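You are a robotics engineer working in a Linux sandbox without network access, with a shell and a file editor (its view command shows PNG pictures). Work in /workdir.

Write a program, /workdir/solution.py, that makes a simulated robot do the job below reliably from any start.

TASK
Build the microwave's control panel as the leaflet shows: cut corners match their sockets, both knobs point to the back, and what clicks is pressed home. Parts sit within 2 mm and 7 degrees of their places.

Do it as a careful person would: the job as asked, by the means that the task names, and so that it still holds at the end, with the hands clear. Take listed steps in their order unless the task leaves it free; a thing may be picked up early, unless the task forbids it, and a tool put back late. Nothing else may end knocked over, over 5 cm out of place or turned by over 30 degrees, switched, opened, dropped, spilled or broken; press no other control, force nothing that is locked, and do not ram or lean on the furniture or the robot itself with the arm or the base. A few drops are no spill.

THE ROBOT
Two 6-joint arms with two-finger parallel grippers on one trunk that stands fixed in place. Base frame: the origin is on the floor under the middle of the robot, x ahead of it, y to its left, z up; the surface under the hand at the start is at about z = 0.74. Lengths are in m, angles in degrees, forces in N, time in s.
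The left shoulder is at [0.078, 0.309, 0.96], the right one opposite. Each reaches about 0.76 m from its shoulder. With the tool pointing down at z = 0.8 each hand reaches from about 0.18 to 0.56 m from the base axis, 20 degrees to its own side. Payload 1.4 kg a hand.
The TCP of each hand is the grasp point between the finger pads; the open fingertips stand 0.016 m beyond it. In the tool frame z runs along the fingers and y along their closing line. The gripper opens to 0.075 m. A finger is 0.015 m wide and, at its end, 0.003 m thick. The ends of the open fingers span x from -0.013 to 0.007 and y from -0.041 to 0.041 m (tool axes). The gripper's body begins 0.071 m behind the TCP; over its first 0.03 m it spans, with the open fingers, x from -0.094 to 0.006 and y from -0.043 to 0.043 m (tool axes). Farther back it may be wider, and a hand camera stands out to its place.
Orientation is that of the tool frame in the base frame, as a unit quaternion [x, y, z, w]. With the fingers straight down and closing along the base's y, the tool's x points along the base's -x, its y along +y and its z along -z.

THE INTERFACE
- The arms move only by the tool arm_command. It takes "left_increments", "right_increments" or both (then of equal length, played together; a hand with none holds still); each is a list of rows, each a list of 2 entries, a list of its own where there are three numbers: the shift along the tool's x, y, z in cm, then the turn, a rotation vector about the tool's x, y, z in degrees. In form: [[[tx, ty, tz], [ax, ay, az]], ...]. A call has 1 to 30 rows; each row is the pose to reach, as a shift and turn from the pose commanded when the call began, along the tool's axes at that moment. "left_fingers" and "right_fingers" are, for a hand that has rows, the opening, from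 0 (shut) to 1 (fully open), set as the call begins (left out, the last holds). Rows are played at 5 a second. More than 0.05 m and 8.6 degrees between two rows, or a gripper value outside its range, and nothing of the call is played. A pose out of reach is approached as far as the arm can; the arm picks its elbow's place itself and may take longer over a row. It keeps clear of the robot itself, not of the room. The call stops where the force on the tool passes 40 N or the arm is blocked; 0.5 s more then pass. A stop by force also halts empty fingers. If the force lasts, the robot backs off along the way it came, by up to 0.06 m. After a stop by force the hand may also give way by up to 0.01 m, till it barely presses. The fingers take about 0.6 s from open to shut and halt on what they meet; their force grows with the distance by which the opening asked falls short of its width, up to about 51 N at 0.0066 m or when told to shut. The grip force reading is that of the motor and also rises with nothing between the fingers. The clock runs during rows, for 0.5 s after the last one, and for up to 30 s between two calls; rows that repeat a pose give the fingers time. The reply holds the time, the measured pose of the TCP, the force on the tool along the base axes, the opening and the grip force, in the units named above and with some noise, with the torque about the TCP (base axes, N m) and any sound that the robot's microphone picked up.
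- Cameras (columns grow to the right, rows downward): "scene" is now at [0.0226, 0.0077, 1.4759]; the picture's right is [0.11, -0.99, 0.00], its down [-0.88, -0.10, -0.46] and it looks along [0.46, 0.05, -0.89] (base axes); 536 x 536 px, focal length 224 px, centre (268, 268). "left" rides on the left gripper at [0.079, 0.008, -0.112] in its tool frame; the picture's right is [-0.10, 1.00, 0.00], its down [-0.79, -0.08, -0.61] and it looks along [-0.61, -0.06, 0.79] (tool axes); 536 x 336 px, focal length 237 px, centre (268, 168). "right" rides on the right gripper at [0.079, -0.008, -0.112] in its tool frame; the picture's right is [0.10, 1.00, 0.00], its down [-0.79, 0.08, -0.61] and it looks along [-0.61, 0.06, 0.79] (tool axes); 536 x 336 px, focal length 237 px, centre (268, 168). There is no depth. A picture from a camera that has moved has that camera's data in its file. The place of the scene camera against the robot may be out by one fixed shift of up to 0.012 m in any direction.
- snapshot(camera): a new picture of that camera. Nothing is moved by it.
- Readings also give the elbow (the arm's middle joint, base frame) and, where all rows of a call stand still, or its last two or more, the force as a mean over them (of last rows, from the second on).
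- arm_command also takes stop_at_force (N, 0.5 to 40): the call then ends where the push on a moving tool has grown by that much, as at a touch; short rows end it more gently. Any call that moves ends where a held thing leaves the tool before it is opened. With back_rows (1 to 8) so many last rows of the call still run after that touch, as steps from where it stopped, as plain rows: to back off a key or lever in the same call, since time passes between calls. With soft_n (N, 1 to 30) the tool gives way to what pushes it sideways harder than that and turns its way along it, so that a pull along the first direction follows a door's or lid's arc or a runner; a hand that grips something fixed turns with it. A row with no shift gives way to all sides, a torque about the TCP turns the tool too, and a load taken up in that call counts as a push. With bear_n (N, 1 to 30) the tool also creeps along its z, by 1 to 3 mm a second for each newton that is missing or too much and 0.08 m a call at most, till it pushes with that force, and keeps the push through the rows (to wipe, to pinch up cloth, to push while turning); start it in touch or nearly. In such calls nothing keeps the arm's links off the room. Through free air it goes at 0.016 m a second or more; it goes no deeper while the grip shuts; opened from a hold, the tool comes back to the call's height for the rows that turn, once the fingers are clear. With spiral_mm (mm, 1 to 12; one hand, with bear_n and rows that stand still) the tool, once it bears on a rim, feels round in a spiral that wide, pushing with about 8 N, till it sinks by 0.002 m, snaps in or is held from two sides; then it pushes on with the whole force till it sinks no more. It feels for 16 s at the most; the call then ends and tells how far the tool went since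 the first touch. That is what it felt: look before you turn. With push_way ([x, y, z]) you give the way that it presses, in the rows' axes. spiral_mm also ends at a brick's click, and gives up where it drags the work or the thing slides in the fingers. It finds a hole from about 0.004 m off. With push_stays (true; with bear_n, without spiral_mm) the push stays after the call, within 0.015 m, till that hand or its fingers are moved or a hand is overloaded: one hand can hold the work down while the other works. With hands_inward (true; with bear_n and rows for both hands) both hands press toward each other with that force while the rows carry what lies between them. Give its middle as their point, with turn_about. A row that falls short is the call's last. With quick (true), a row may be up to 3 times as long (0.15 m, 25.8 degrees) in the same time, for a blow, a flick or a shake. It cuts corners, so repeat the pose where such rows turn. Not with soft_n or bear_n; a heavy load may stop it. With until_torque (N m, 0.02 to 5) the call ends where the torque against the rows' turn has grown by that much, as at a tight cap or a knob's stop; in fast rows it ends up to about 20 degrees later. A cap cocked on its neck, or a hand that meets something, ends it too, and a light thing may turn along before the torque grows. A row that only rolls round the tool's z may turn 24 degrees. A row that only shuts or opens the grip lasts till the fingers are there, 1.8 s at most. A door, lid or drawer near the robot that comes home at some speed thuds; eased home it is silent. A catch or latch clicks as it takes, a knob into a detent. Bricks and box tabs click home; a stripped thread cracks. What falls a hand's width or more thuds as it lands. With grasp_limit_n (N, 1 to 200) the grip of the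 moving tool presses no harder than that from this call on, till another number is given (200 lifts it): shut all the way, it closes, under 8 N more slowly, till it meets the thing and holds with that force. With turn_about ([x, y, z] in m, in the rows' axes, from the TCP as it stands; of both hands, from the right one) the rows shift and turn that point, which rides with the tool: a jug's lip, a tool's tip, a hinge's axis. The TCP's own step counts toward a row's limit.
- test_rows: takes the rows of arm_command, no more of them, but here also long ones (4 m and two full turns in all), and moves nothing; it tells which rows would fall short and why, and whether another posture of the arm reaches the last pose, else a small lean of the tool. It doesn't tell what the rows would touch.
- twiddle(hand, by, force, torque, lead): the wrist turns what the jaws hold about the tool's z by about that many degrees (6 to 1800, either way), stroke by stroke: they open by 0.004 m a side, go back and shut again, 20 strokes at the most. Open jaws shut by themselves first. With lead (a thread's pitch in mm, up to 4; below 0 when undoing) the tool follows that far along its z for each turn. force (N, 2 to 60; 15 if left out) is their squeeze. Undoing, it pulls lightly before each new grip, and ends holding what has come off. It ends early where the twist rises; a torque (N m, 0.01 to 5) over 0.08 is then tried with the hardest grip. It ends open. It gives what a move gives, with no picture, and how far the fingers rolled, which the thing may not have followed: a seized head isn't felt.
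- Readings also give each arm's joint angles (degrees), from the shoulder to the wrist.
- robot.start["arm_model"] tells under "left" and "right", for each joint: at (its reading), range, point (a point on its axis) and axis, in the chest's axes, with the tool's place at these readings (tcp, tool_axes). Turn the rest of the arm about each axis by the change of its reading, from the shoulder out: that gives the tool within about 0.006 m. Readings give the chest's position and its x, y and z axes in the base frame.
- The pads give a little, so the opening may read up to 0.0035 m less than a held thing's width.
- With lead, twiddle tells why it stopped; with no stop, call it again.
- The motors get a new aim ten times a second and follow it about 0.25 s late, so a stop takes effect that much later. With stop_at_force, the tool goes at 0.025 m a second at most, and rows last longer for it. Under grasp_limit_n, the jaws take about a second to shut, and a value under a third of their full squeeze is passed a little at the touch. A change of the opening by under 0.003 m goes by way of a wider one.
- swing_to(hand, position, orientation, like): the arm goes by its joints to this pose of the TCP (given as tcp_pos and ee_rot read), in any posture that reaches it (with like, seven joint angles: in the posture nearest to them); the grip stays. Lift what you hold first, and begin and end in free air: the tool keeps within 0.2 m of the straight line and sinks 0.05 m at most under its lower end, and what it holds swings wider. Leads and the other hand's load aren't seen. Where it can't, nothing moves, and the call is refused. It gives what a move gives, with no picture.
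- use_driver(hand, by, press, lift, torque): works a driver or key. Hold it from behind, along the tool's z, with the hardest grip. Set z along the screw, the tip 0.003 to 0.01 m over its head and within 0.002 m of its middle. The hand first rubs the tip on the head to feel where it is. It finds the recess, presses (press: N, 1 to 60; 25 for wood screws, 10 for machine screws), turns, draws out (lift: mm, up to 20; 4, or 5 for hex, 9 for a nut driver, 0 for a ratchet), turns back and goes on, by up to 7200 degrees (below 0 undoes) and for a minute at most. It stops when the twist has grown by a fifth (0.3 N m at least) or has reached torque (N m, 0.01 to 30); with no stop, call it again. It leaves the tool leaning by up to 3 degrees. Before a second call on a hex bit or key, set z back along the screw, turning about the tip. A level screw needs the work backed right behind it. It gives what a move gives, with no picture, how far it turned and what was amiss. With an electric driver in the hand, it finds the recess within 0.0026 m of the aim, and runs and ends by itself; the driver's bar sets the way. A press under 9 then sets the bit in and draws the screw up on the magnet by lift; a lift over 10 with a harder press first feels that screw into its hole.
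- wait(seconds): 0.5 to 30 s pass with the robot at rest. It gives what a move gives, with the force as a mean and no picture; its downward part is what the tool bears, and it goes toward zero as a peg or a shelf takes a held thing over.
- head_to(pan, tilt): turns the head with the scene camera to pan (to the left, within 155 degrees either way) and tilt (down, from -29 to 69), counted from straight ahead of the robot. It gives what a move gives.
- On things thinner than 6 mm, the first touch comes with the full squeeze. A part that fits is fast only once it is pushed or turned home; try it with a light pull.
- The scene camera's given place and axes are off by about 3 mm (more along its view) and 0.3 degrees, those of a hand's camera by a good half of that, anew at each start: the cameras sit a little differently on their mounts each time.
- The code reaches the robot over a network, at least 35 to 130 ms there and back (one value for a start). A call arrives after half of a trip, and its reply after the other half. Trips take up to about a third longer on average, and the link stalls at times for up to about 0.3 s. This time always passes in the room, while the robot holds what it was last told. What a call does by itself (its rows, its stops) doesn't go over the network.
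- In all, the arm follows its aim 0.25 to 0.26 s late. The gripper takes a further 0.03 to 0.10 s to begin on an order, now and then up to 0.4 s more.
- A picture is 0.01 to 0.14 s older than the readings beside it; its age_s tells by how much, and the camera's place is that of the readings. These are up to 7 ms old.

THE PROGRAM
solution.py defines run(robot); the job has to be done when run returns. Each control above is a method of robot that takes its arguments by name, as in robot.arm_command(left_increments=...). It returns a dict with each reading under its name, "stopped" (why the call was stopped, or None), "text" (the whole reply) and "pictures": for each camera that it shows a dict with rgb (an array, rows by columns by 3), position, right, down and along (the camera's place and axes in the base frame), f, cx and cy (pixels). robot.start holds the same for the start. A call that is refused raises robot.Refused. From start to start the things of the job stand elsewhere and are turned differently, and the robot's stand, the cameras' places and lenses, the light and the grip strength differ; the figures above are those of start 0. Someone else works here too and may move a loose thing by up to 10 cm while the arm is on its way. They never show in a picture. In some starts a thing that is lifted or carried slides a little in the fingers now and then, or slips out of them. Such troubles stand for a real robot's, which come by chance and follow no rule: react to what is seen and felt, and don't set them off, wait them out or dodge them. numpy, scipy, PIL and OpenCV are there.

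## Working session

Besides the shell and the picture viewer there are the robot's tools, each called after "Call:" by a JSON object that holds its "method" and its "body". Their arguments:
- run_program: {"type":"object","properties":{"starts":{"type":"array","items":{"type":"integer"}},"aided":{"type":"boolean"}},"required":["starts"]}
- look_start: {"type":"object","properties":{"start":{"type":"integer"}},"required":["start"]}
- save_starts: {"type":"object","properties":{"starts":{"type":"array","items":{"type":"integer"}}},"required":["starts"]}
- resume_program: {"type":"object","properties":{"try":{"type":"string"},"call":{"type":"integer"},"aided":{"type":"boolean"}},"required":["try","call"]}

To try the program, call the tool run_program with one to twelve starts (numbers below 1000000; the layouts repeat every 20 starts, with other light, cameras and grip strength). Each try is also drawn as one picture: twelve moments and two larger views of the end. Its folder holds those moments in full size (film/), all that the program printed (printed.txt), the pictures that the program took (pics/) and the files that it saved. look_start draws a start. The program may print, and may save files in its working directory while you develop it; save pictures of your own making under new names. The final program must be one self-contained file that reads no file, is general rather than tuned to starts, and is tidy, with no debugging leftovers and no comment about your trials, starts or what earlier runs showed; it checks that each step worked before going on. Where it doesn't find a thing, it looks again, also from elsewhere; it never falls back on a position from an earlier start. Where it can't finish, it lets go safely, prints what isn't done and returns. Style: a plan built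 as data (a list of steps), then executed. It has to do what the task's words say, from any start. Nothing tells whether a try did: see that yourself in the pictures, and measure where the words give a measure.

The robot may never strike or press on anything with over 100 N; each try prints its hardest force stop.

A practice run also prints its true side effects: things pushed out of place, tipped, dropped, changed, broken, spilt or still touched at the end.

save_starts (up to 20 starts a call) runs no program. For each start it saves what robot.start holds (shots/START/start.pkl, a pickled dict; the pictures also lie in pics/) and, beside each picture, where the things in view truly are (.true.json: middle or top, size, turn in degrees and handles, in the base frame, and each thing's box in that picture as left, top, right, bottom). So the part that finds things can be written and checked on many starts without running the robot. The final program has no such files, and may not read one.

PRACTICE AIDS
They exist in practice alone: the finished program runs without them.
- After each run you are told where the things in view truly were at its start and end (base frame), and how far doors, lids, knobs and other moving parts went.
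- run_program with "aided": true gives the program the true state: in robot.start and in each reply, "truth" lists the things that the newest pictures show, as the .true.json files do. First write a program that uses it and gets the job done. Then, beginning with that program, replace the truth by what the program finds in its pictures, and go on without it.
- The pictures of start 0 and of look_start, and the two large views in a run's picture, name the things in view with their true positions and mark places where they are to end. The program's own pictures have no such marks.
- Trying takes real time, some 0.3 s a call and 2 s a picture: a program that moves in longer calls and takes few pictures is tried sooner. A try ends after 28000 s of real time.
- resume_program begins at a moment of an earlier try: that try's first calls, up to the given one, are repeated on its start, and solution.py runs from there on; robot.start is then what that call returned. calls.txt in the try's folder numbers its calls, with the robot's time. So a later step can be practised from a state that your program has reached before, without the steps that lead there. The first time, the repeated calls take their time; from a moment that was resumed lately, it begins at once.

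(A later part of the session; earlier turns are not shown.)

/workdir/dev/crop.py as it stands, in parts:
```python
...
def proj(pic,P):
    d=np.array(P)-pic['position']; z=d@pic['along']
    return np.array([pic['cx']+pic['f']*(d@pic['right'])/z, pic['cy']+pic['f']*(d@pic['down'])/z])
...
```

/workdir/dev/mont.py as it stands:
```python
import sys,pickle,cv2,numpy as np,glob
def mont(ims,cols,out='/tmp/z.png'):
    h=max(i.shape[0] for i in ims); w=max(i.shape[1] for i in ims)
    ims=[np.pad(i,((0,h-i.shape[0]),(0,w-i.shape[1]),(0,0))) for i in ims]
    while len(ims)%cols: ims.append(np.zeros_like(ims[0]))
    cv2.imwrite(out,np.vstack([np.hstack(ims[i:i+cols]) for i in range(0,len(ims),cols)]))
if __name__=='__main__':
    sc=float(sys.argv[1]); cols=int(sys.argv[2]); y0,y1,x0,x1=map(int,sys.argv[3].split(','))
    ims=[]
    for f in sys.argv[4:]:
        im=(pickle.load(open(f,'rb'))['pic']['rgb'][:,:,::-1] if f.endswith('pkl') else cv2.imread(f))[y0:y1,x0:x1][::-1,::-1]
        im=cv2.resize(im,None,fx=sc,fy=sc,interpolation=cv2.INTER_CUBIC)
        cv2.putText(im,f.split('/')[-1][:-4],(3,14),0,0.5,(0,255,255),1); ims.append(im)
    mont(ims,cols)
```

```bash
cd /workdir/dev; cat > vis.py <<'EOF'
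import cv2
import numpy as np
from scipy.spatial.transform import Rotation

def rot(v):
    return Rotation.from_rotvec(v, degrees=True).as_matrix()
def rotvec(R):
    return Rotation.from_matrix(R).as_rotvec(degrees=True)
def frame(p=(0, 0, 0), R=None, yaw=0.0):
    T = np.eye(4)
    T[:3, :3] = rot([0, 0, yaw]) if R is None else R
    T[:3, 3] = p
    return T
def inv(T):
    return frame(-T[:3, :3].T @ T[:3, 3], T[:3, :3].T)
def apply(T, X):
    return np.asarray(X, float) @ T[:3, :3].T + T[:3, 3]
def nudge(d):
    return frame(d[:3], rot(d[3:]))
def gap(A, B):
    D = inv(A) @ B
    return np.r_[D[:3, 3], rotvec(D[:3, :3])]
def unit(v):
    return v / np.maximum(np.linalg.norm(v, axis=-1, keepdims=True), 1e-9)

def rect(w, d, cut=0.0, at=(0, 0)):
    x, y = w / 2, d / 2
    corner = [(x, y - cut), (x - cut, y)] if cut else [(x, y)]
    return np.array([(-x, -y), (x, -y), *corner, (-x, y)]) + at
def disc(d, at=(0, 0), n=24):
    a = np.arange(n) * 2 * np.pi / n
    return d / 2 * np.c_[np.cos(a), np.sin(a)] + at
def grown(P, by):
    n = unit(np.roll(P, -1, 0) - P)[:, ::-1] * [1, -1]
    m = np.roll(n, 1, 0)
    return P + by * (n + m) / (1 + (n * m).sum(1))[:, None]
def prism(P, z0, z1, paint, top=None, T=np.eye(4)):
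    top = P if top is None else top
    return apply(T, np.c_[P, np.full(len(P), z0)]), apply(T, np.c_[top, np.full(len(P), z1)]), paint
def ring(inner, outer, z0, z1, paint, mouth=None):
    mouth = inner if mouth is None else mouth
    return [prism(np.array([outer[i - 1], outer[i], inner[i], inner[i - 1]]), z0, z1, paint,
                  np.array([outer[i - 1], outer[i], mouth[i], mouth[i - 1]])) for i in range(len(inner))]

PAINT = dict(table=(105, 122, 148), board=(35, 125, 55), cream=(205, 195, 175), carrier=(62, 62, 66), steel=(140, 138, 130),
             black=(42, 42, 44), grey=(75, 75, 77), white=(215, 212, 205), red=(205, 40, 40), green=(35, 140, 50),
             orange=(205, 120, 35), brown=(115, 70, 45), wood=(160, 110, 70), blue=(45, 95, 175), zinc=(150, 143, 115),
             brass=(150, 125, 50), pane=(70, 100, 70), fascia=(185, 185, 185), finger=(65, 65, 68))
PAINTS = list(PAINT)
RGB = np.array(list(PAINT.values()), float)

class Shape:
    def __init__(self, solids, step=1.5):
        N, D, paint, first, S = [], [], [], [], []
        for lo, hi, name in solids:
            n = len(lo)
            side = unit(np.cross(np.roll(lo, -1, 0) - lo, hi - lo))
            up = unit(np.cross(hi - hi.mean(0), np.roll(hi, -1, 0) - hi.mean(0)).sum(0))
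            first.append(len(N))
            N += [*side, up, -up]
            D += [*(side * lo).sum(1), up @ hi[0], -up @ lo[0]]
            paint += [PAINTS.index(name)] * (n + 2)
            for i in range(n):
                j = (i + 1) % n
                for a, b, m, smooth in ((lo[i], lo[j], -up, 0), (hi[i], hi[j], up, 0), (lo[j], hi[j], side[j], n > 12)):
                    length = np.linalg.norm(b - a)
                    k = int(length / step + 0.6137)
                    S += [np.r_[a + (b - a) * (s + 0.5) / k, (b - a) / length, side[i], m, smooth] for s in range(k)]
        self.solids, self.N, self.D, self.paint, self.first = solids, np.array(N), np.array(D), np.array(paint), np.array(first)
        S = np.array(S).reshape(-1, 13)
        self.X, self.tangent, self.n1, self.n2, self.smooth = S[:, :3], S[:, 3:6], S[:, 6:9], S[:, 9:12], S[:, 12] > 0
        self.corners = np.vstack([np.vstack(s[:2]) for s in solids])

    def cast(self, T, rays):
        """Depth and face at which camera rays meet the shape standing at T (inf and -1 for a miss)."""
        slope = (self.N @ T[:3, :3].T).astype('f4') @ rays.T.astype('f4')
        slope[slope == 0] = 1e-9
        t = (self.D - self.N @ inv(T)[:3, 3]).astype('f4')[:, None] / slope
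        enter = np.where(slope < 0, t, np.float32(-1e9))
        near = np.maximum.reduceat(enter, self.first)
        far = np.minimum.reduceat(np.where(slope > 0, t, np.float32(1e9)), self.first)
        depth = np.where((near < far) & (near > 0), near, np.inf).min(0)
        return depth, np.where(np.isfinite(depth), (enter == depth).argmax(0), -1)

class View:
    def __init__(self, pic):
        self.rgb = np.asarray(pic['rgb'])[:, :, :3].astype('f4')
        self.f, self.c = pic['f'], np.array([pic['cx'] - 0.5, pic['cy'] - 0.5])
        self.read = frame(np.array(pic['position']) * 1000, Rotation.from_matrix(np.array([pic['right'], pic['down'], pic['along']]).T).as_matrix())
        self.size = np.array(self.rgb.shape[1::-1])
    def project(self, P):
        return P[..., :2] / np.maximum(P[..., 2:], 1.0) * self.f + self.c
    def rays(self, uv):
        return np.concatenate([(uv - self.c) / self.f, np.ones_like(uv[..., :1])], -1)
    def inside(self, uv, margin=2):
        return ((uv > margin) & (uv < self.size - 1 - margin)).all(-1)
def sample(image, uv):
    uv = uv.astype('f4')
    return cv2.remap(image, uv[..., 0], uv[..., 1], cv2.INTER_LINEAR, borderMode=cv2.BORDER_REPLICATE)

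class Edges:
    """The edges of a shape that a view shows, with their image normals and the paint on either side."""
    def __init__(self, view, shape, T, hiders=()):
        eye = inv(T)[:3, 3] - shape.X
        f1, f2 = (eye * shape.n1).sum(1) > 0, (eye * shape.n2).sum(1) > 0
        P = apply(T, shape.X)
        idx = np.flatnonzero(np.where(shape.smooth, f1 != f2, f1 | f2) & (P[:, 2] > 20) & view.inside(view.project(P), 3))
        P = P[idx]
        uv = view.project(P)
        along = view.project(P + shape.tangent[idx] @ T[:3, :3].T) - uv
        n = unit(along)[:, ::-1] * [1, -1]
        keep = shape.cast(T, view.rays(uv))[0] > P[:, 2] - 0.4
        idx, P, uv, n, along = idx[keep], P[keep], uv[keep], n[keep], along[keep]
        a, b = (shape.cast(T, view.rays(uv + s * n))[1] for s in (-0.8, 0.8))
        pa, pb = np.where(a < 0, -1, shape.paint[a]), np.where(b < 0, -1, shape.paint[b])
        keep = (pa != pb) | ((pa >= 0) & ((shape.N[a] * shape.N[b]).sum(1) < 0.8))
        for other, To in hiders:
            for s in (-2, 2):
                keep &= other.cast(To, view.rays(uv + s * n))[0] > P[:, 2] - 1
        self.idx, self.uv, self.n, self.pa, self.pb = idx[keep], uv[keep], n[keep], pa[keep], pb[keep]
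        self.a,self.b=a[keep],b[keep]
        self.span = np.linalg.norm(along[keep], axis=1) * P[keep, 2] / view.f
        P, X = P[keep], shape.X[self.idx]
        g = np.c_[self.n, -(self.n * P[:, :2]).sum(1) / P[:, 2]] * view.f / P[:, 2:] @ T[:3, :3]
        self.J = np.c_[g, np.radians(np.cross(X, g))]

def peaks(view, E, reach, signed):
    s = np.arange(-reach - 1, reach + 1.01, 0.5)
    line = E.uv[:, None] + s[:, None] * E.n[:, None]
    t = (E.n[:, ::-1] * [1, -1])[:, None]
    prof = sum(sample(view.rgb, line + k * t) for k in (-1, 0, 1)) / 3
    g = prof[:, 3:] + prof[:, 2:-1] - prof[:, 1:-2] - prof[:, :-3]
    r = np.linalg.norm(g, axis=2)
    if signed:
        way = unit(RGB[np.maximum(E.pb, 0)] - RGB[np.maximum(E.pa, 0)])
        r = np.where((E.pa != E.pb)[:, None], np.maximum((g * way[:, None]).sum(2), 0), r)
    l, m, h = r[:, :-2], r[:, 1:-1], r[:, 2:]
    at = (s[2:-3] + 0.25) + 0.25 * (l - h) / np.minimum(l + h - 2 * m, -1e-6)
    m = np.where((m > l) & (m >= h), m, 0)
    best = np.argsort(-m, 1)[:, :4]
    return np.take_along_axis(at, best, 1).clip(-reach - 1, reach + 1), np.take_along_axis(m, best, 1)

def settle(J, at, power, info, pull, sigmas):
    d = np.zeros(J.shape[1])
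    for sigma in sigmas:
        w = power * np.exp(-0.5 * ((at - (J @ d)[:, None]) / sigma) ** 2)
        w = w / (w.sum(1, keepdims=True) + 0.15)
        W = w.sum(1) / max(sigma, 0.7) ** 2
        H = J.T @ (J * W[:, None])
        d = np.linalg.solve(H + info, J.T @ ((w * at).sum(1) / max(sigma, 0.7) ** 2) + info @ pull)
    return d, H, w
EOF
cat > bmodel.py <<'EOF'
from vis import *
B0=dict(L=320.,W=58.,pcb=1.6,cl=0.6,th=2.,h=4.,ch=0.0,xd=-115.,xr=-74.,xs=-43.,xt=14.,xb=50.5,x1=75.,x2=99.,xp=127.,yd=0.,yr=0.,ys=0.,yt=0.,yb=0.,y1=0.,y2=0.,yp=0.,cd=7.,cr=5.,cs=7.,ct=10.,
 pl=-153.,pr=153.,pd=12.,ph=6.,qd=6.,qh=17.,CL=330.,CW=68.,CH=14.,bias=0.)
def board(p):
    S=[prism(rect(p['CL'],p['CW']),-p['CH'],-p['pcb'],'carrier'),prism(rect(p['L'],p['W']),-p['pcb'],0,'board')]
    for P in (rect(50,28,p['cd'],(p['xd'],p['yd'])),rect(16,22,p['cr'],(p['xr'],p['yr'])),rect(30,34,p['cs'],(p['xs'],p['ys'])),rect(42,42,p['ct'],(p['xt'],p['yt'])),disc(16,(p['xb'],p['yb']),16),
              rect(12,20,0,(p['x1'],p['y1'])),rect(12,20,0,(p['x2'],p['y2'])),rect(24,34,0,(p['xp'],p['yp']))):
        S+=ring(grown(P,p['cl']),grown(P,p['cl']+p['th']),0,p['h'],'cream',grown(P,p['cl']+p['ch']))
    for x in (p['pl'],p['pr']):
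        S+=[prism(disc(p['pd'],(x,0),16),0,p['ph'],'cream'),prism(disc(p['qd'],(x,0),16),p['ph'],p['qh'],'cream')]
    return Shape(S,2.5)
def draw(view,E,sc=3,col=None,im=None):
    if im is None: im=cv2.resize(view.rgb.clip(0,255).astype('u1')[:,:,::-1],None,fx=sc,fy=sc,interpolation=cv2.INTER_CUBIC)
    for i,p in enumerate((E.uv+.5)*sc-.5):
        im[int(round(p[1])),int(round(p[0]))]=c=(255,0,255) if col is None else ((255,0,255) if col[i] else (0,0,255))
        im[int(round(p[1]))+1,int(round(p[0]))]=c
    return im
EOF
cat > /tmp/t.py <<'EOF'
import sys,pickle,glob,time; sys.path.insert(0,'/workdir/dev')
from bmodel import *; from mont import mont
np.set_printoptions(precision=1,suppress=True,linewidth=200)
S=board(B0); print(len(S.X),len(S.N))
TB=frame([509,-9,755],yaw=-93)
rng=np.random.default_rng(0)
def coarse(v,T):
    im=v.rgb; g=np.clip((im[...,1]-np.maximum(im[...,0],im[...,2]))/(im[...,1]+20)*4,0,1)
    E=Edges(v,S,T); k=(E.pa==1)!=(E.pb==1); X=S.X[E.idx[k]][::3]; n=(E.n*np.where(E.pb==1,1,-1)[:,None])[k][::3]
    P=apply(T,X); mu=np.zeros(6); C=np.diag([5,5,5,2.5,2.5,2.5])**2.
    for bl in (4,3,3,2,2,1.5,1,1):
        G=cv2.GaussianBlur(g,(0,0),bl); d=rng.multivariate_normal(mu,C,1500)
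        Q=np.einsum('kij,nj->kni',rot(d[:,3:]),P)+d[:,None,:3]; uv=v.project(Q)
        sc=(sample(G,uv+bl*n)-sample(G,uv-bl*n)).sum(1); b=np.argsort(-sc)[:60]; mu=d[b].mean(0); C=np.cov(d[b].T)*1.3
    return nudge(mu)@T
out={};ims=[]
for f in sorted(glob.glob('/workdir/runs/005_start0/b*.pkl')):
    d=pickle.load(open(f,'rb')); v=View(d['pic']); T0=inv(v.read)@TB
    if int(f[-6:-4])%14>11: continue
    t=time.time(); T=coarse(v,T0)
    for reach in (5,3,2):
        E=Edges(v,S,T); at,m=peaks(v,E,reach,True); pw=np.minimum(m/60,1)**2*(E.pa!=E.pb)[:,None]
        dd,H,w=settle(E.J,at,pw,np.eye(6)*1e-3,np.zeros(6),np.geomspace(reach/2,0.7,8)); T=T@nudge(dd)
    q=w.sum(1)[E.pa!=E.pb].mean()
    print(f[-7:-4],round(q,2),gap(v.read,TB@inv(T)),round(time.time()-t,2)); out[f]=T
    ims.append(draw(v,Edges(v,S,T),2)[:440][::-1,::-1])
pickle.dump(out,open('/tmp/bposes.pkl','wb'))
mont([ims[i] for i in (2,3,4,9,13,16)],2)
EOF
python3 /tmp/t.py
```

```text
3678 372
b00 0.65 [10.5 -3.5  3.2 -0.1 -0.7 -0.2] 1.05
b01 0.64 [10.3 -1.1  5.   0.2 -0.9 -0.7] 1.06
b02 0.61 [11.2  0.8  6.6  0.4 -1.5 -0.9] 1.03
b03 0.58 [ 5.1  3.2 10.7  0.8 -1.6 -0.9] 1.16
b04 0.74 [ 3.   3.9 12.2  0.6 -1.3 -0.9] 0.98
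b05 0.68 [14.1 -9.  -3.  -0.4 -1.6 -0.5] 0.79
b06 0.66 [11.9 -3.5  1.1  0.1 -0.9 -0.8] 0.89
b07 0.65 [10.6 -0.4  4.   0.4 -1.3 -0.8] 0.96
b08 0.62 [ 9.7  0.6  6.5  0.6 -1.5 -1.1] 0.97
b09 0.49 [ 8.6 -2.6  6.7  1.8  0.  -2.4] 0.66
b10 0.34 [-12.8   0.8   3.1  -1.9   5.7  15.3] 0.81
b11 0.75 [ 9.9 -2.   3.7  0.2 -1.  -0.6] 1.06
b14 0.64 [22.7 -1.6 11.2 -3.3 -3.4  3.2] 0.81
b15 0.63 [19.4 -3.2  4.9 -2.9 -2.9  2.9] 0.99
b16 0.62 [17.8 -5.4  2.8 -3.  -2.9  2.6] 0.96
b17 0.54 [14.7 -6.2 -3.1 -1.7 -1.1  3.9] 0.96
b18 0.69 [12.3 -8.8 -3.  -1.2 -0.5  5.9] 1.03
b19 0.69 [14.   1.4  7.3 -2.5 -3.6  2.1] 0.61
b20 0.67 [20.4 -5.1 12.  -4.2 -4.2  2.7] 0.61
b21 0.67 [17.7 -2.5  4.2 -2.8 -2.9  2.7] 0.84
b22 0.65 [15.8 -4.4  1.6 -2.8 -2.8  2.5] 0.87
b23 0.52 [21.5 -0.9  8.3 -1.6 -4.7  0.9] 0.51
b24 0.49 [18.5 -4.6 -0.6 -2.  -2.6  5.5] 0.83
b25 0.75 [19.8 -3.1  5.2 -2.9 -3.2  2.6] 1.01
```

```bash
cd /workdir/dev; cat > /tmp/ba.py <<'EOF'
import sys,pickle,glob,time; sys.path.insert(0,'/workdir/dev')
from bmodel import *; from mont import mont
np.set_printoptions(precision=2,suppress=True,linewidth=200)
poses=pickle.load(open('/tmp/bposes.pkl','rb'))
poses={f:T for f,T in poses.items() if 'b10' not in f}
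V={f:View(pickle.load(open(f,'rb'))['pic']) for f in poses}
p=dict(B0); keys=[k for k in p if k not in()]; p['ch']=0.3
k1=0;df=0
for it in range(9):
    S=board(p); dX=[]
    for k in keys:
        q=dict(p); q[k]+=1e-5; dX.append((board(q).X-S.X)/1e-5)
    dX=np.array(dX); n=len(keys)+2; A=np.eye(n)*0.5; b=np.zeros(n); A[-1,-1]=A[-2,-2]=1e-3
    i=keys.index('L'); A[i,i]=1e6
    rs=[]
    for f,T in poses.items():
        v=V[f]
        for reach in (3,2):
            E=Edges(v,S,T); at,m=peaks(v,E,reach,True); pw=np.minimum(m/60,1)**2*(E.pa!=E.pb)[:,None]
            x=(E.uv-v.c)/v.f; Jk=(x*E.n).sum(1)*(x*x).sum(1)*v.f; Jf=(x*E.n).sum(1)
            sg=(E.pb==2)*1.-(E.pa==2)
            at=at-(k1*Jk+df*Jf+p['bias']*sg)[:,None]
            dd,H,w=settle(E.J,at,pw,np.eye(6)*1e-3,np.zeros(6),np.geomspace(reach/2,0.7 if it>2 else 1.2,6)); T=T@nudge(dd)
        poses[f]=T
        W=w.sum(1); r=(w*at).sum(1)/np.maximum(W,1e-9)-E.J@dd
        Js=np.c_[np.einsum('knj,nj->nk',dX[:,E.idx],E.J[:,:3]),Jk,Jf]; Js[:,keys.index('bias')]=sg
        Hp=E.J.T@(E.J*W[:,None]); C=Js.T@(E.J*W[:,None])
        A+=Js.T@(Js*W[:,None])-C@np.linalg.solve(Hp,C.T); b+=Js.T@(W*r)-C@np.linalg.solve(Hp,E.J.T@(W*r))
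        rs.append((np.sqrt((W*r*r).sum()/W.sum()),W[E.pa!=E.pb].mean()))
    d=np.linalg.solve(A,b)
    for k,x in zip(keys,d): p[k]+=x
    k1+=d[-2]; df+=d[-1]
    print(it,np.mean(rs,0),round(k1,4),round(df,2))
print({k:round(float(x),2) for k,x in p.items()})
pickle.dump((p,poses),open('/tmp/ba.pkl','wb'))
S=board(p); fs=list(poses)
mont([draw(V[f],Edges(V[f],S,poses[f]),3.4)[100:640][::-1,::-1] for f in (fs[8],fs[9],fs[19])],1)
EOF
python3 /tmp/ba.py
```

```text
0 [0.71 0.7 ] -0.0028 0.83
1 [0.48 0.75] -0.0009 1.04
2 [0.43 0.75] -0.0002 1.02
3 [0.39 0.72] -0.0005 1.12
4 [0.38 0.72] -0.0008 1.63
5 [0.34 0.7 ] -0.0011 2.75
6 [0.35 0.63] -0.0016 3.25
7 [0.35 0.61] -0.0014 3.68
8 [0.31 0.64] -0.0007 4.02
{'L': 320.0, 'W': 57.17, 'pcb': 2.5, 'cl': 0.87, 'th': 0.73, 'h': 3.49, 'ch': 1.55, 'xd': -114.08, 'xr': -73.6, 'xs': -43.01, 'xt': 14.82, 'xb': 49.91, 'x1': 74.15, 'x2': 98.47, 'xp': 126.32, 'yd': 0.33, 'yr': -0.8, 'ys': 0.82, 'yt': 1.26, 'yb': -0.37, 'y1': 0.57, 'y2': 0.2, 'yp': -0.55, 'cd': 6.78, 'cr': 4.99, 'cs': 8.98, 'ct': 8.35, 'pl': -151.05, 'pr': 150.94, 'pd': 8.78, 'ph': 6.7, 'qd': 3.76, 'qh': 17.47, 'CL': 330.1, 'CW': 67.95, 'CH': 17.56, 'bias': -1.1}
```

View /tmp/z.png

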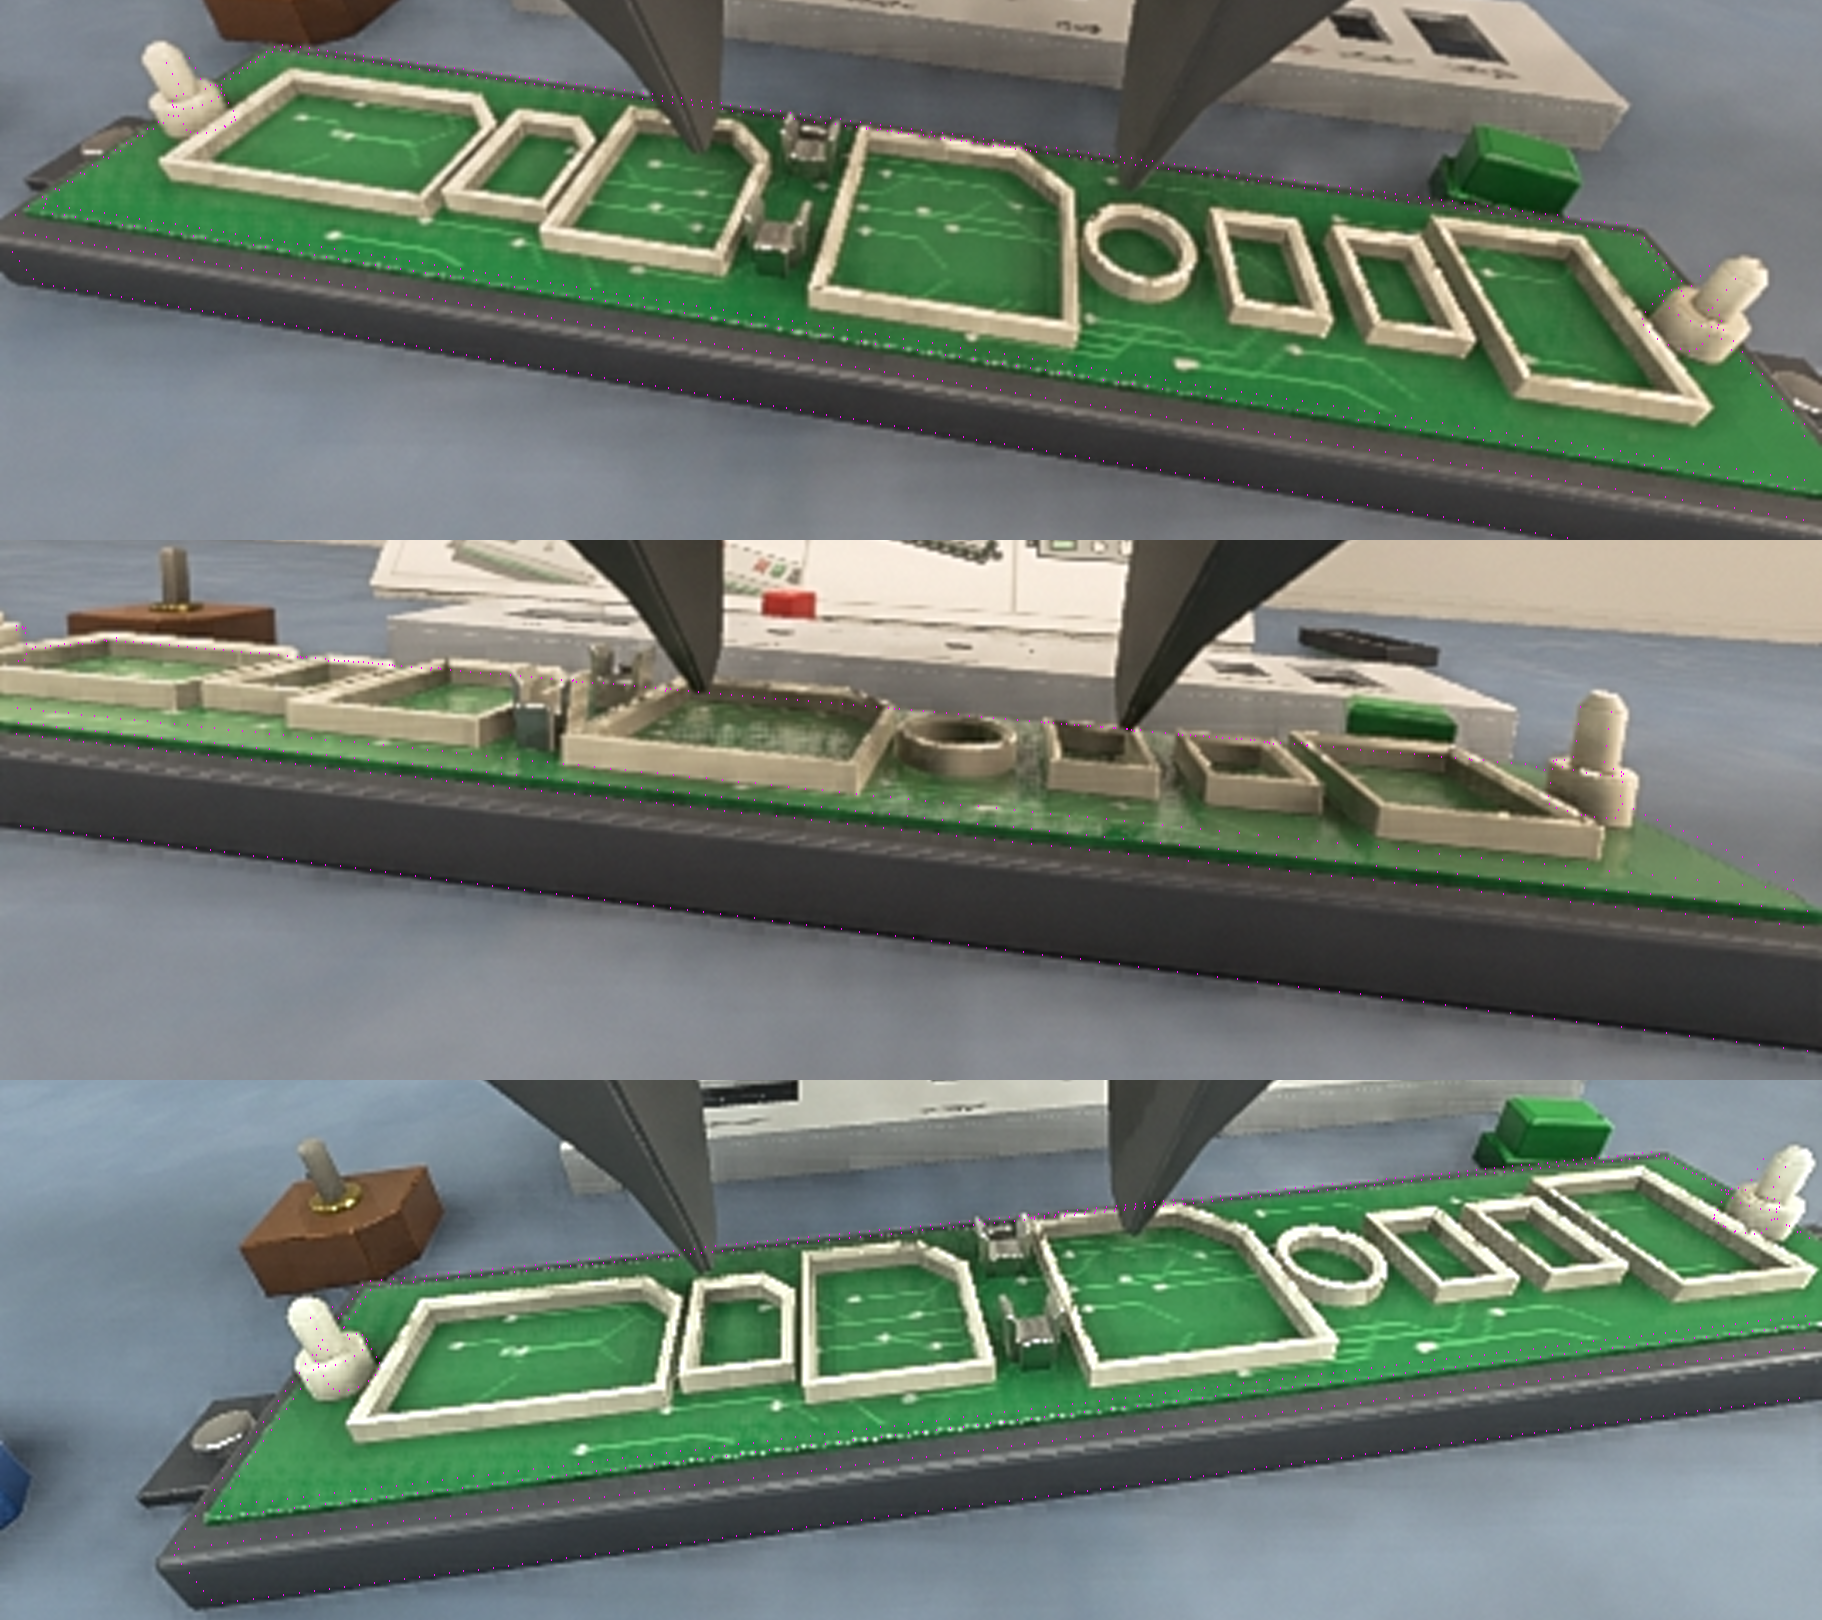

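```bash
cd /workdir/dev; sed -i "s/keys=\[k for k in p if k not in()\]; p\['ch'\]=0.3/keys=[k for k in p if k not in('ch',)]; p.update(CH=16.,pd=10.,qd=5.,pl=-151.5,pr=151.5)/; s/A\[-1,-1\]=A\[-2,-2\]=1e-3/A[-1,-1]=A[-2,-2]=1e9; j=keys.index('bias'); A[j,j]=1e9/" /tmp/ba.py; python3 /tmp/ba.py | tail -3; sed "s/A\[j,j\]=1e9/A[j,j]=1e9 if it<4 else 1/" /tmp/ba.py > /tmp/ba2.py; python3 /tmp/ba2.py | tail -2;  sed "s/A\[-1,-1\]=A\[-2,-2\]=1e9/A[-2,-2]=1e9/" /tmp/ba.py > /tmp/ba2.py; python3 /tmp/ba2.py | tail -2
```

```text
3 [0.37 0.73] -0.0 0.0
4 [0.36 0.73] -0.0 0.0
5 [0.36 0.73] -0.0 0.0
8 [0.36 0.73] 0.0 0.0
{'L': 320.0, 'W': 56.13, 'pcb': 2.78, 'cl': 1.08, 'th': 1.1, 'h': 4.1, 'ch': 0.0, 'xd': -114.15, 'xr': -73.89, 'xs': -43.8, 'xt': 14.2, 'xb': 50.34, 'x1': 74.45, 'x2': 98.49, 'xp': 126.56, 'yd': -0.13, 'yr': -0.11, 'ys': -0.14, 'yt': -0.21, 'yb': -0.22, 'y1': -0.17, 'y2': -0.18, 'yp': -0.2, 'cd': 7.16, 'cr': 5.21, 'cs': 8.19, 'ct': 9.65, 'pl': -151.33, 'pr': 151.75, 'pd': 10.33, 'ph': 6.89, 'qd': 5.23, 'qh': 17.57, 'CL': 331.06, 'CW': 68.36, 'CH': 16.59, 'bias': -0.75}
8 [0.45 0.43] -0.0 8.82
{'L': 320.0, 'W': 56.8, 'pcb': 2.29, 'cl': 0.51, 'th': 2.01, 'h': 4.93, 'ch': 0.0, 'xd': -113.5, 'xr': -73.36, 'xs': -43.14, 'xt': 14.86, 'xb': 50.94, 'x1': 74.83, 'x2': 98.67, 'xp': 126.65, 'yd': -0.2, 'yr': -0.27, 'ys': -0.27, 'yt': -0.3, 'yb': -0.33, 'y1': -0.26, 'y2': -0.25, 'yp': -0.24, 'cd': 6.67, 'cr': 4.55, 'cs': 7.71, 'ct': 9.49, 'pl': -150.7, 'pr': 151.72, 'pd': 11.05, 'ph': 7.37, 'qd': 6.28, 'qh': 17.73, 'CL': 329.54, 'CW': 66.81, 'CH': 18.66, 'bias': -0.0}Traceback (most recent call last):
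  File "/tmp/ba.py", line 12, in <module>
    q=dict(p); q[k]+=1e-5; dX.append((board(q).X-S.X)/1e-5)
                                      ~~~~~~~~~~^~~~
ValueError: operands could not be broadcast together with shapes (3654,3) (3652,3) 
```

```bash
cd /workdir/runs; python3 ../dev/mont.py 1.6 2 0,250,0,536 006_start2/fascia*.pkl 006_start13/fascia*[01].pkl
```

```text
(no output)
```

View /tmp/z.png

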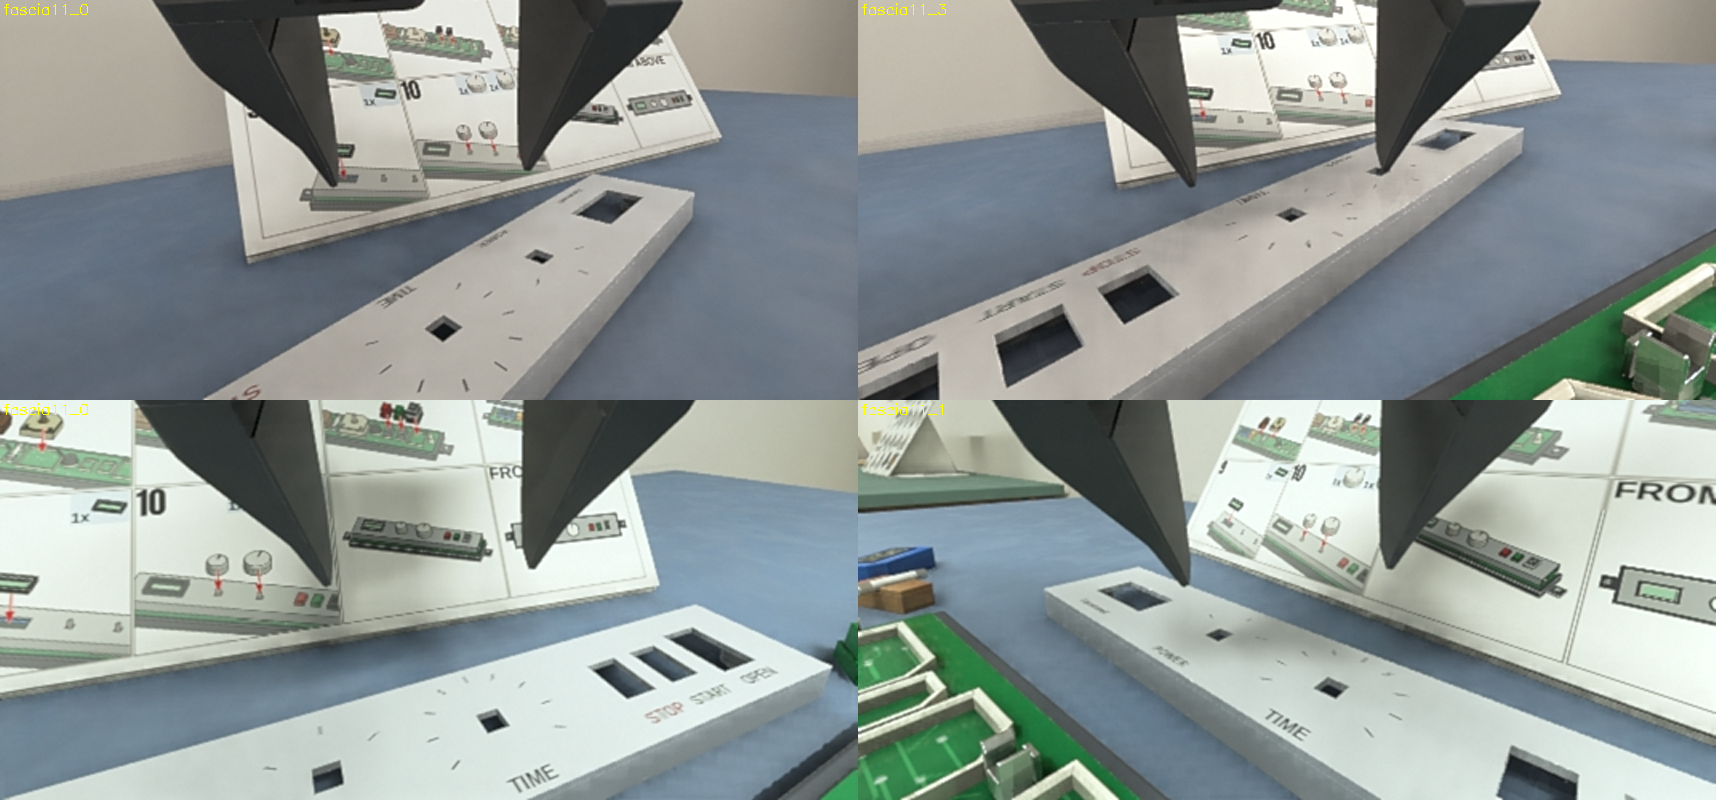

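```bash
cd /workdir/dev; cat > pmodel.py <<'EOF'
from vis import *
from bmodel import B0, draw
import bmodel
P0=dict(B0); P0.update(W=57.,pcb=2.,cl=.6,th=2.,h=4.5,xd=-114.,xr=-73.7,xs=-43.5,xt=14.4,xb=50.5,x1=74.5,x2=98.5,xp=126.5,cd=7.,cr=5.,cs=8.,ct=10.,pl=-151.5,pr=151.5,pd=11.,ph=7.,qd=6.,qh=17.5,CH=16.,
 sh=16.,tH=16.,cold=11.,colh=1.5,shd=6.,shh=35.,dh=18.,dw=38.,dd=17.,rh=17.,bh=14.,mh=14.5,mw=4.,md=6.,kh=9.,kw=13.,kd=21.,kb=1.5,Ph=18.,Pw=19.,Pd=28.,
 zb=4.,zw=42.,zd=18.,zp=4.,nh=18.,wh=14.5,fw=44.,fd=20.,fs=8.,kw2=14.,kd2=22.,Pw2=20.,Pd2=29.,ft=3.,FW=58.,FL=320.)
def decal(P,z,paint): return prism(P,z-0.2,z+0.05,paint)
def part(name,p):
    if name in('power selector','clockwork timer'):
        P,h,c=(rect(30,34,p['cs']),p['sh'],'brown') if name[0]=='p' else (rect(42,42,p['ct']),p['tH'],'zinc')
        S=[prism(P,0,h,c),prism(disc(p['cold'],n=16),h,h+p['colh'],'brass'),prism(disc(p['shd'],n=16),h,p['shh'],'steel')]
    elif name=='display module': S=[prism(rect(50,28,p['cd']),0,p['dh'],'blue'),decal(rect(p['dw'],p['dd']),p['dh'],'black')]
    elif name=='relay': S=[prism(rect(16,22,p['cr']),0,p['rh'],'orange')]
    elif name=='buzzer': S=[prism(disc(16),0,p['bh'],'black'),decal(disc(3,n=8),p['bh'],'white')]
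    elif name=='microswitch': S=[prism(rect(12,20),0,p['mh'],'grey'),prism(rect(p['mw'],p['md']),p['mh'],16.,'white')]
    elif 'keycap' in name:
        c='red' if 'stop' in name else 'green'; P=rect(p['kw'],p['kd'])
        S=[prism(rect(17,25),0,p['kh'],c),prism(P,p['kh'],22-p['kb'],c),prism(P,22-p['kb'],22,c,grown(P,-p['kb']))]
    elif name=='door plunger':
        P=rect(p['Pw'],p['Pd'])
        S=[prism(rect(24,34),0,p['Ph'],'black'),prism(P,p['Ph'],29.5,'black'),prism(P,29.5,31,'black',grown(P,-1.5))]+[decal(rect(11,1.5,at=(0,y)),31,'white') for y in(-4,0,4)]
    elif name=='display bezel':
        S=ring(rect(p['zw'],p['zd']),rect(52,28),p['zb'],11,'black')+[prism(rect(43,19),0,p['zp'],'pane')]
    elif 'knob' in name:
        d=28 if 'small' in name else 38
        S=[prism(disc(d,n=32),0,p['nh'],'white'),decal(rect(2,d*.3,at=(0,d*.32)),p['nh'],'black')]
    elif name=='grooved block':
        T=frame([0,0,15.],rot([90,0,0]))
        S=[prism(rect(40,16),0,p['wh'],'wood'),prism(disc(6,n=16),-10,10,'white',T=T),prism(disc(6.3,n=16),10,16,'steel',T=T),prism(disc(6.3,n=16),-16,-10,'steel',T=T)]
    elif name=='fascia':
        S=[];x=-p['FL']/2;W=p['FW'];z=16-p['ft']
        box=lambda x0,x1,y0,y1,z0=z:prism(rect(x1-x0,y1-y0,at=((x0+x1)/2,(y0+y1)/2)),z0,16,'fascia')
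        for c,w,d in((p['xd'],p['fw'],p['fd']),(p['xs'],p['fs'],p['fs']),(p['xt'],p['fs'],p['fs']),(p['x1'],p['kw2'],p['kd2']),(p['x2'],p['kw2'],p['kd2']),(p['xp'],p['Pw2'],p['Pd2'])):
            S+=[box(x,c-w/2,-W/2+2,W/2-2),box(c-w/2,c+w/2,d/2,W/2-2),box(c-w/2,c+w/2,-W/2+2,-d/2)]; x=c+w/2
        S+=[box(x,p['FL']/2,-W/2+2,W/2-2),box(-p['FL']/2,p['FL']/2,-W/2,-W/2+2,0),box(-p['FL']/2,p['FL']/2,W/2-2,W/2,0)]
        return Shape(S,2.5)
    elif name=='board': return bmodel.board(p)
    return Shape(S,1.5)
def finger_shape(opening,pad=1.5):
    S=[]
    for s in(-1,1):
        def sec(x0,x1,t): 
            y0,y1=sorted((s*(opening/2-pad),s*(opening/2+t+pad))); return rect(x1-x0+2*pad,y1-y0,at=((x0+x1)/2,(y0+y1)/2))
        S.append(prism(sec(-45,12,26),-62,16+pad,'finger',sec(-8,2,3)))
    S.append(prism(rect(100,130,at=(-38,0)),-110,-58,'finger'))
    return Shape(S,1e3)
EOF
cat > /tmp/t.py <<'EOF'
import sys,pickle,glob,time; sys.path.insert(0,'/workdir/dev')
from pmodel import *; from mont import mont
ims=[]
for f in ['005_start0/b08','005_start0/b22']:
    d=pickle.load(open(f'/workdir/runs/{f}.pkl','rb')); v=View(d['pic']); s=d['side']
    Tt=frame(np.array(d['read'][s+'_tcp_pos'])*1000,Rotation.from_quat(d['read'][s+'_ee_rot']).as_matrix())
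    T=inv(v.read)@Tt
    uv=np.stack(np.meshgrid(np.arange(536.),np.arange(336.)),-1).reshape(-1,2)
    m=np.isfinite(finger_shape(75,0).cast(T,v.rays(uv))[0]).reshape(336,536)
    im=v.rgb.astype('u1')[:,:,::-1].copy(); im=cv2.resize(im,None,fx=3,fy=3,interpolation=cv2.INTER_CUBIC); m=cv2.resize(m.astype('u1'),None,fx=3,fy=3,interpolation=0)
    cv2.drawContours(im,cv2.findContours(m,cv2.RETR_LIST,cv2.CHAIN_APPROX_NONE)[0],-1,(0,255,255),1)
    for P in [(0,0,0),(0,37.5,0),(0,-37.5,0),(0,37.5,16),(0,-37.5,16),(7,37.5,16),(7,-37.5,16),(-13,37.5,16),(-13,-37.5,16)]:
        cv2.circle(im,tuple(((v.project(apply(T,P))+.5)*3).astype(int).tolist()),2,(0,0,255),-1)
    ims.append(im[300:])
mont(ims,1)
EOF
python3 /tmp/t.py
```

```text
(no output)
```

View /tmp/z.png

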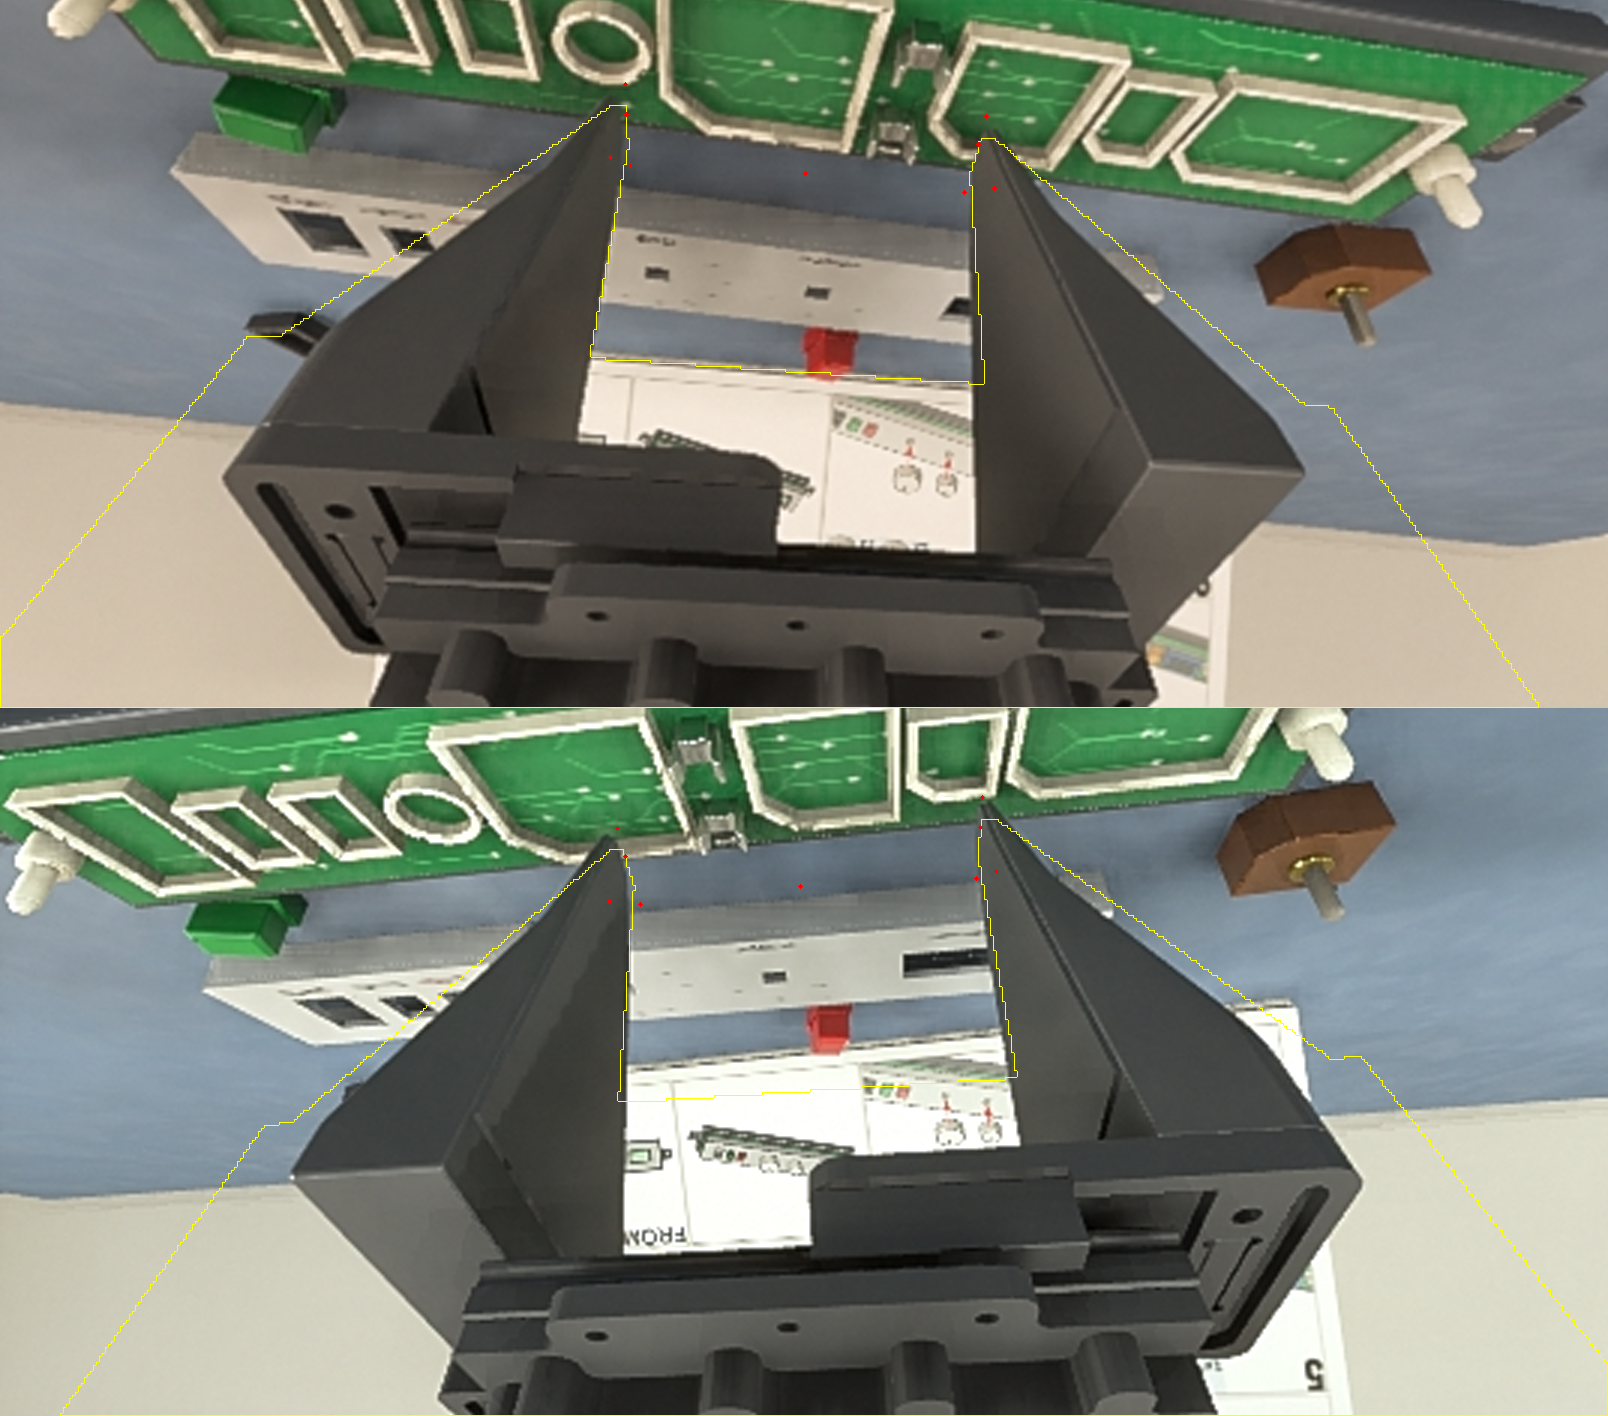

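```bash
cd /workdir/dev; cat >> vis.py <<'EOF'

def tone(rgb):
    l = np.log(rgb + 8.0)
    r, g, b = l[..., 0], l[..., 1], l[..., 2]
    return np.stack([0.2 * (r + g + b), 1.2 * (r - b), 1.2 * g - 0.6 * (r + b)], -1).astype('f4')
TONE = tone(RGB)

def search(view, P, n, way, cov, about, blurs=(4, 3, 2.5, 2, 1.5, 1, 1), count=1000, mean=None):
    """Cross-entropy search for the rigid move (in the frame `about`) that puts edge points P (camera frame) on paint changes."""
    rng = np.random.default_rng(0)
    X = apply(inv(about), P)
    mu = np.zeros(6)
    info = np.linalg.inv(cov)
    F = tone(view.rgb)
    for blur in blurs:
        G = cv2.GaussianBlur(F, (0, 0), blur * 0.7)
        d = rng.multivariate_normal(mu, cov, count)
        uv = view.project(apply(about, X @ rot(d[:, 3:]).transpose(0, 2, 1) + d[:, None, :3]))
        step = ((sample(G, uv + blur * n) - sample(G, uv - blur * n)) * way).sum(2)
        score = np.tanh(step / 0.35).mean(1) - 0.004 * ((d @ info) * d).sum(1)
        best = np.argsort(-score)[:count // 20]
        mu, cov = d[best].mean(0), np.cov(d[best].T) * 1.4 + 1e-6 * np.eye(6)
    return about @ nudge(mu) @ inv(about), score.max()
EOF
cat > /tmp/sb.py <<'EOF'
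import sys,pickle,glob,time; sys.path.insert(0,'/workdir/dev')
from pmodel import *; from mont import mont
np.set_printoptions(precision=1,suppress=True,linewidth=200)
ims=[];out={}
for s in range(20):
    d=pickle.load(open(f'/workdir/shots/{s}/start.pkl','rb')); v=View(d['pictures']['scene'])
    X,Y=np.meshgrid(np.arange(350,700,2.),np.arange(-350,350,2.),indexing='ij')
    im=sample(v.rgb,v.project(apply(inv(v.read),np.stack([X,Y,X*0+756],-1))))
    g=np.clip((im[...,1]-np.maximum(im[...,0],im[...,2]))/(im[...,1]+20)*6,0,1)
    best=(-1,)
    for yaw in range(-115,-64):
        K=np.zeros((201,201),'f4'); c=apply(frame(yaw=yaw),np.c_[rect(320,57),np.zeros(4)])[:,1::-1]/2+100
        cv2.fillConvexPoly(K,(c*16).astype('i4'),1,shift=4); r=cv2.filter2D(g,-1,K,borderType=0); i=np.unravel_index(r.argmax(),r.shape)
        if r[i]>best[0]: best=(r[i],X[i],Y[i],yaw)
    print(s,np.array(best)); out[s]=best[1:]
pickle.dump(out,open('/tmp/boards.pkl','wb'))
EOF
python3 /tmp/sb.py
```

```text
0 [3517.5  494.   -20.   -89. ]
1 [3286.8  514.    76.   -91. ]
2 [2476.  508.   92.  -91.]
3 [3865.7  506.   -70.   -91. ]
4 [1602.8  518.   -64.   -88. ]
5 [3347.8  558.    30.   -89. ]
6 [1842.3  504.    80.   -89. ]
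7 [3961.2  506.   -12.   -89. ]
8 [3571.4  508.    80.   -91. ]
9 [3619.2  500.   -36.   -89. ]
10 [2892.1  502.   -10.   -91. ]
11 [2447.1  506.     6.   -88. ]
12 [3157.3  514.    84.   -91. ]
13 [2912.8  506.    78.   -88. ]
14 [3664.1  502.   128.   -89. ]
15 [4038.9  542.   -80.   -89. ]
16 [3610.1  502.   -74.   -89. ]
17 [3208.2  502.   -16.   -89. ]
18 [4178.7  498.    88.   -91. ]
19 [2209.5  556.   -26.   -91. ]
```

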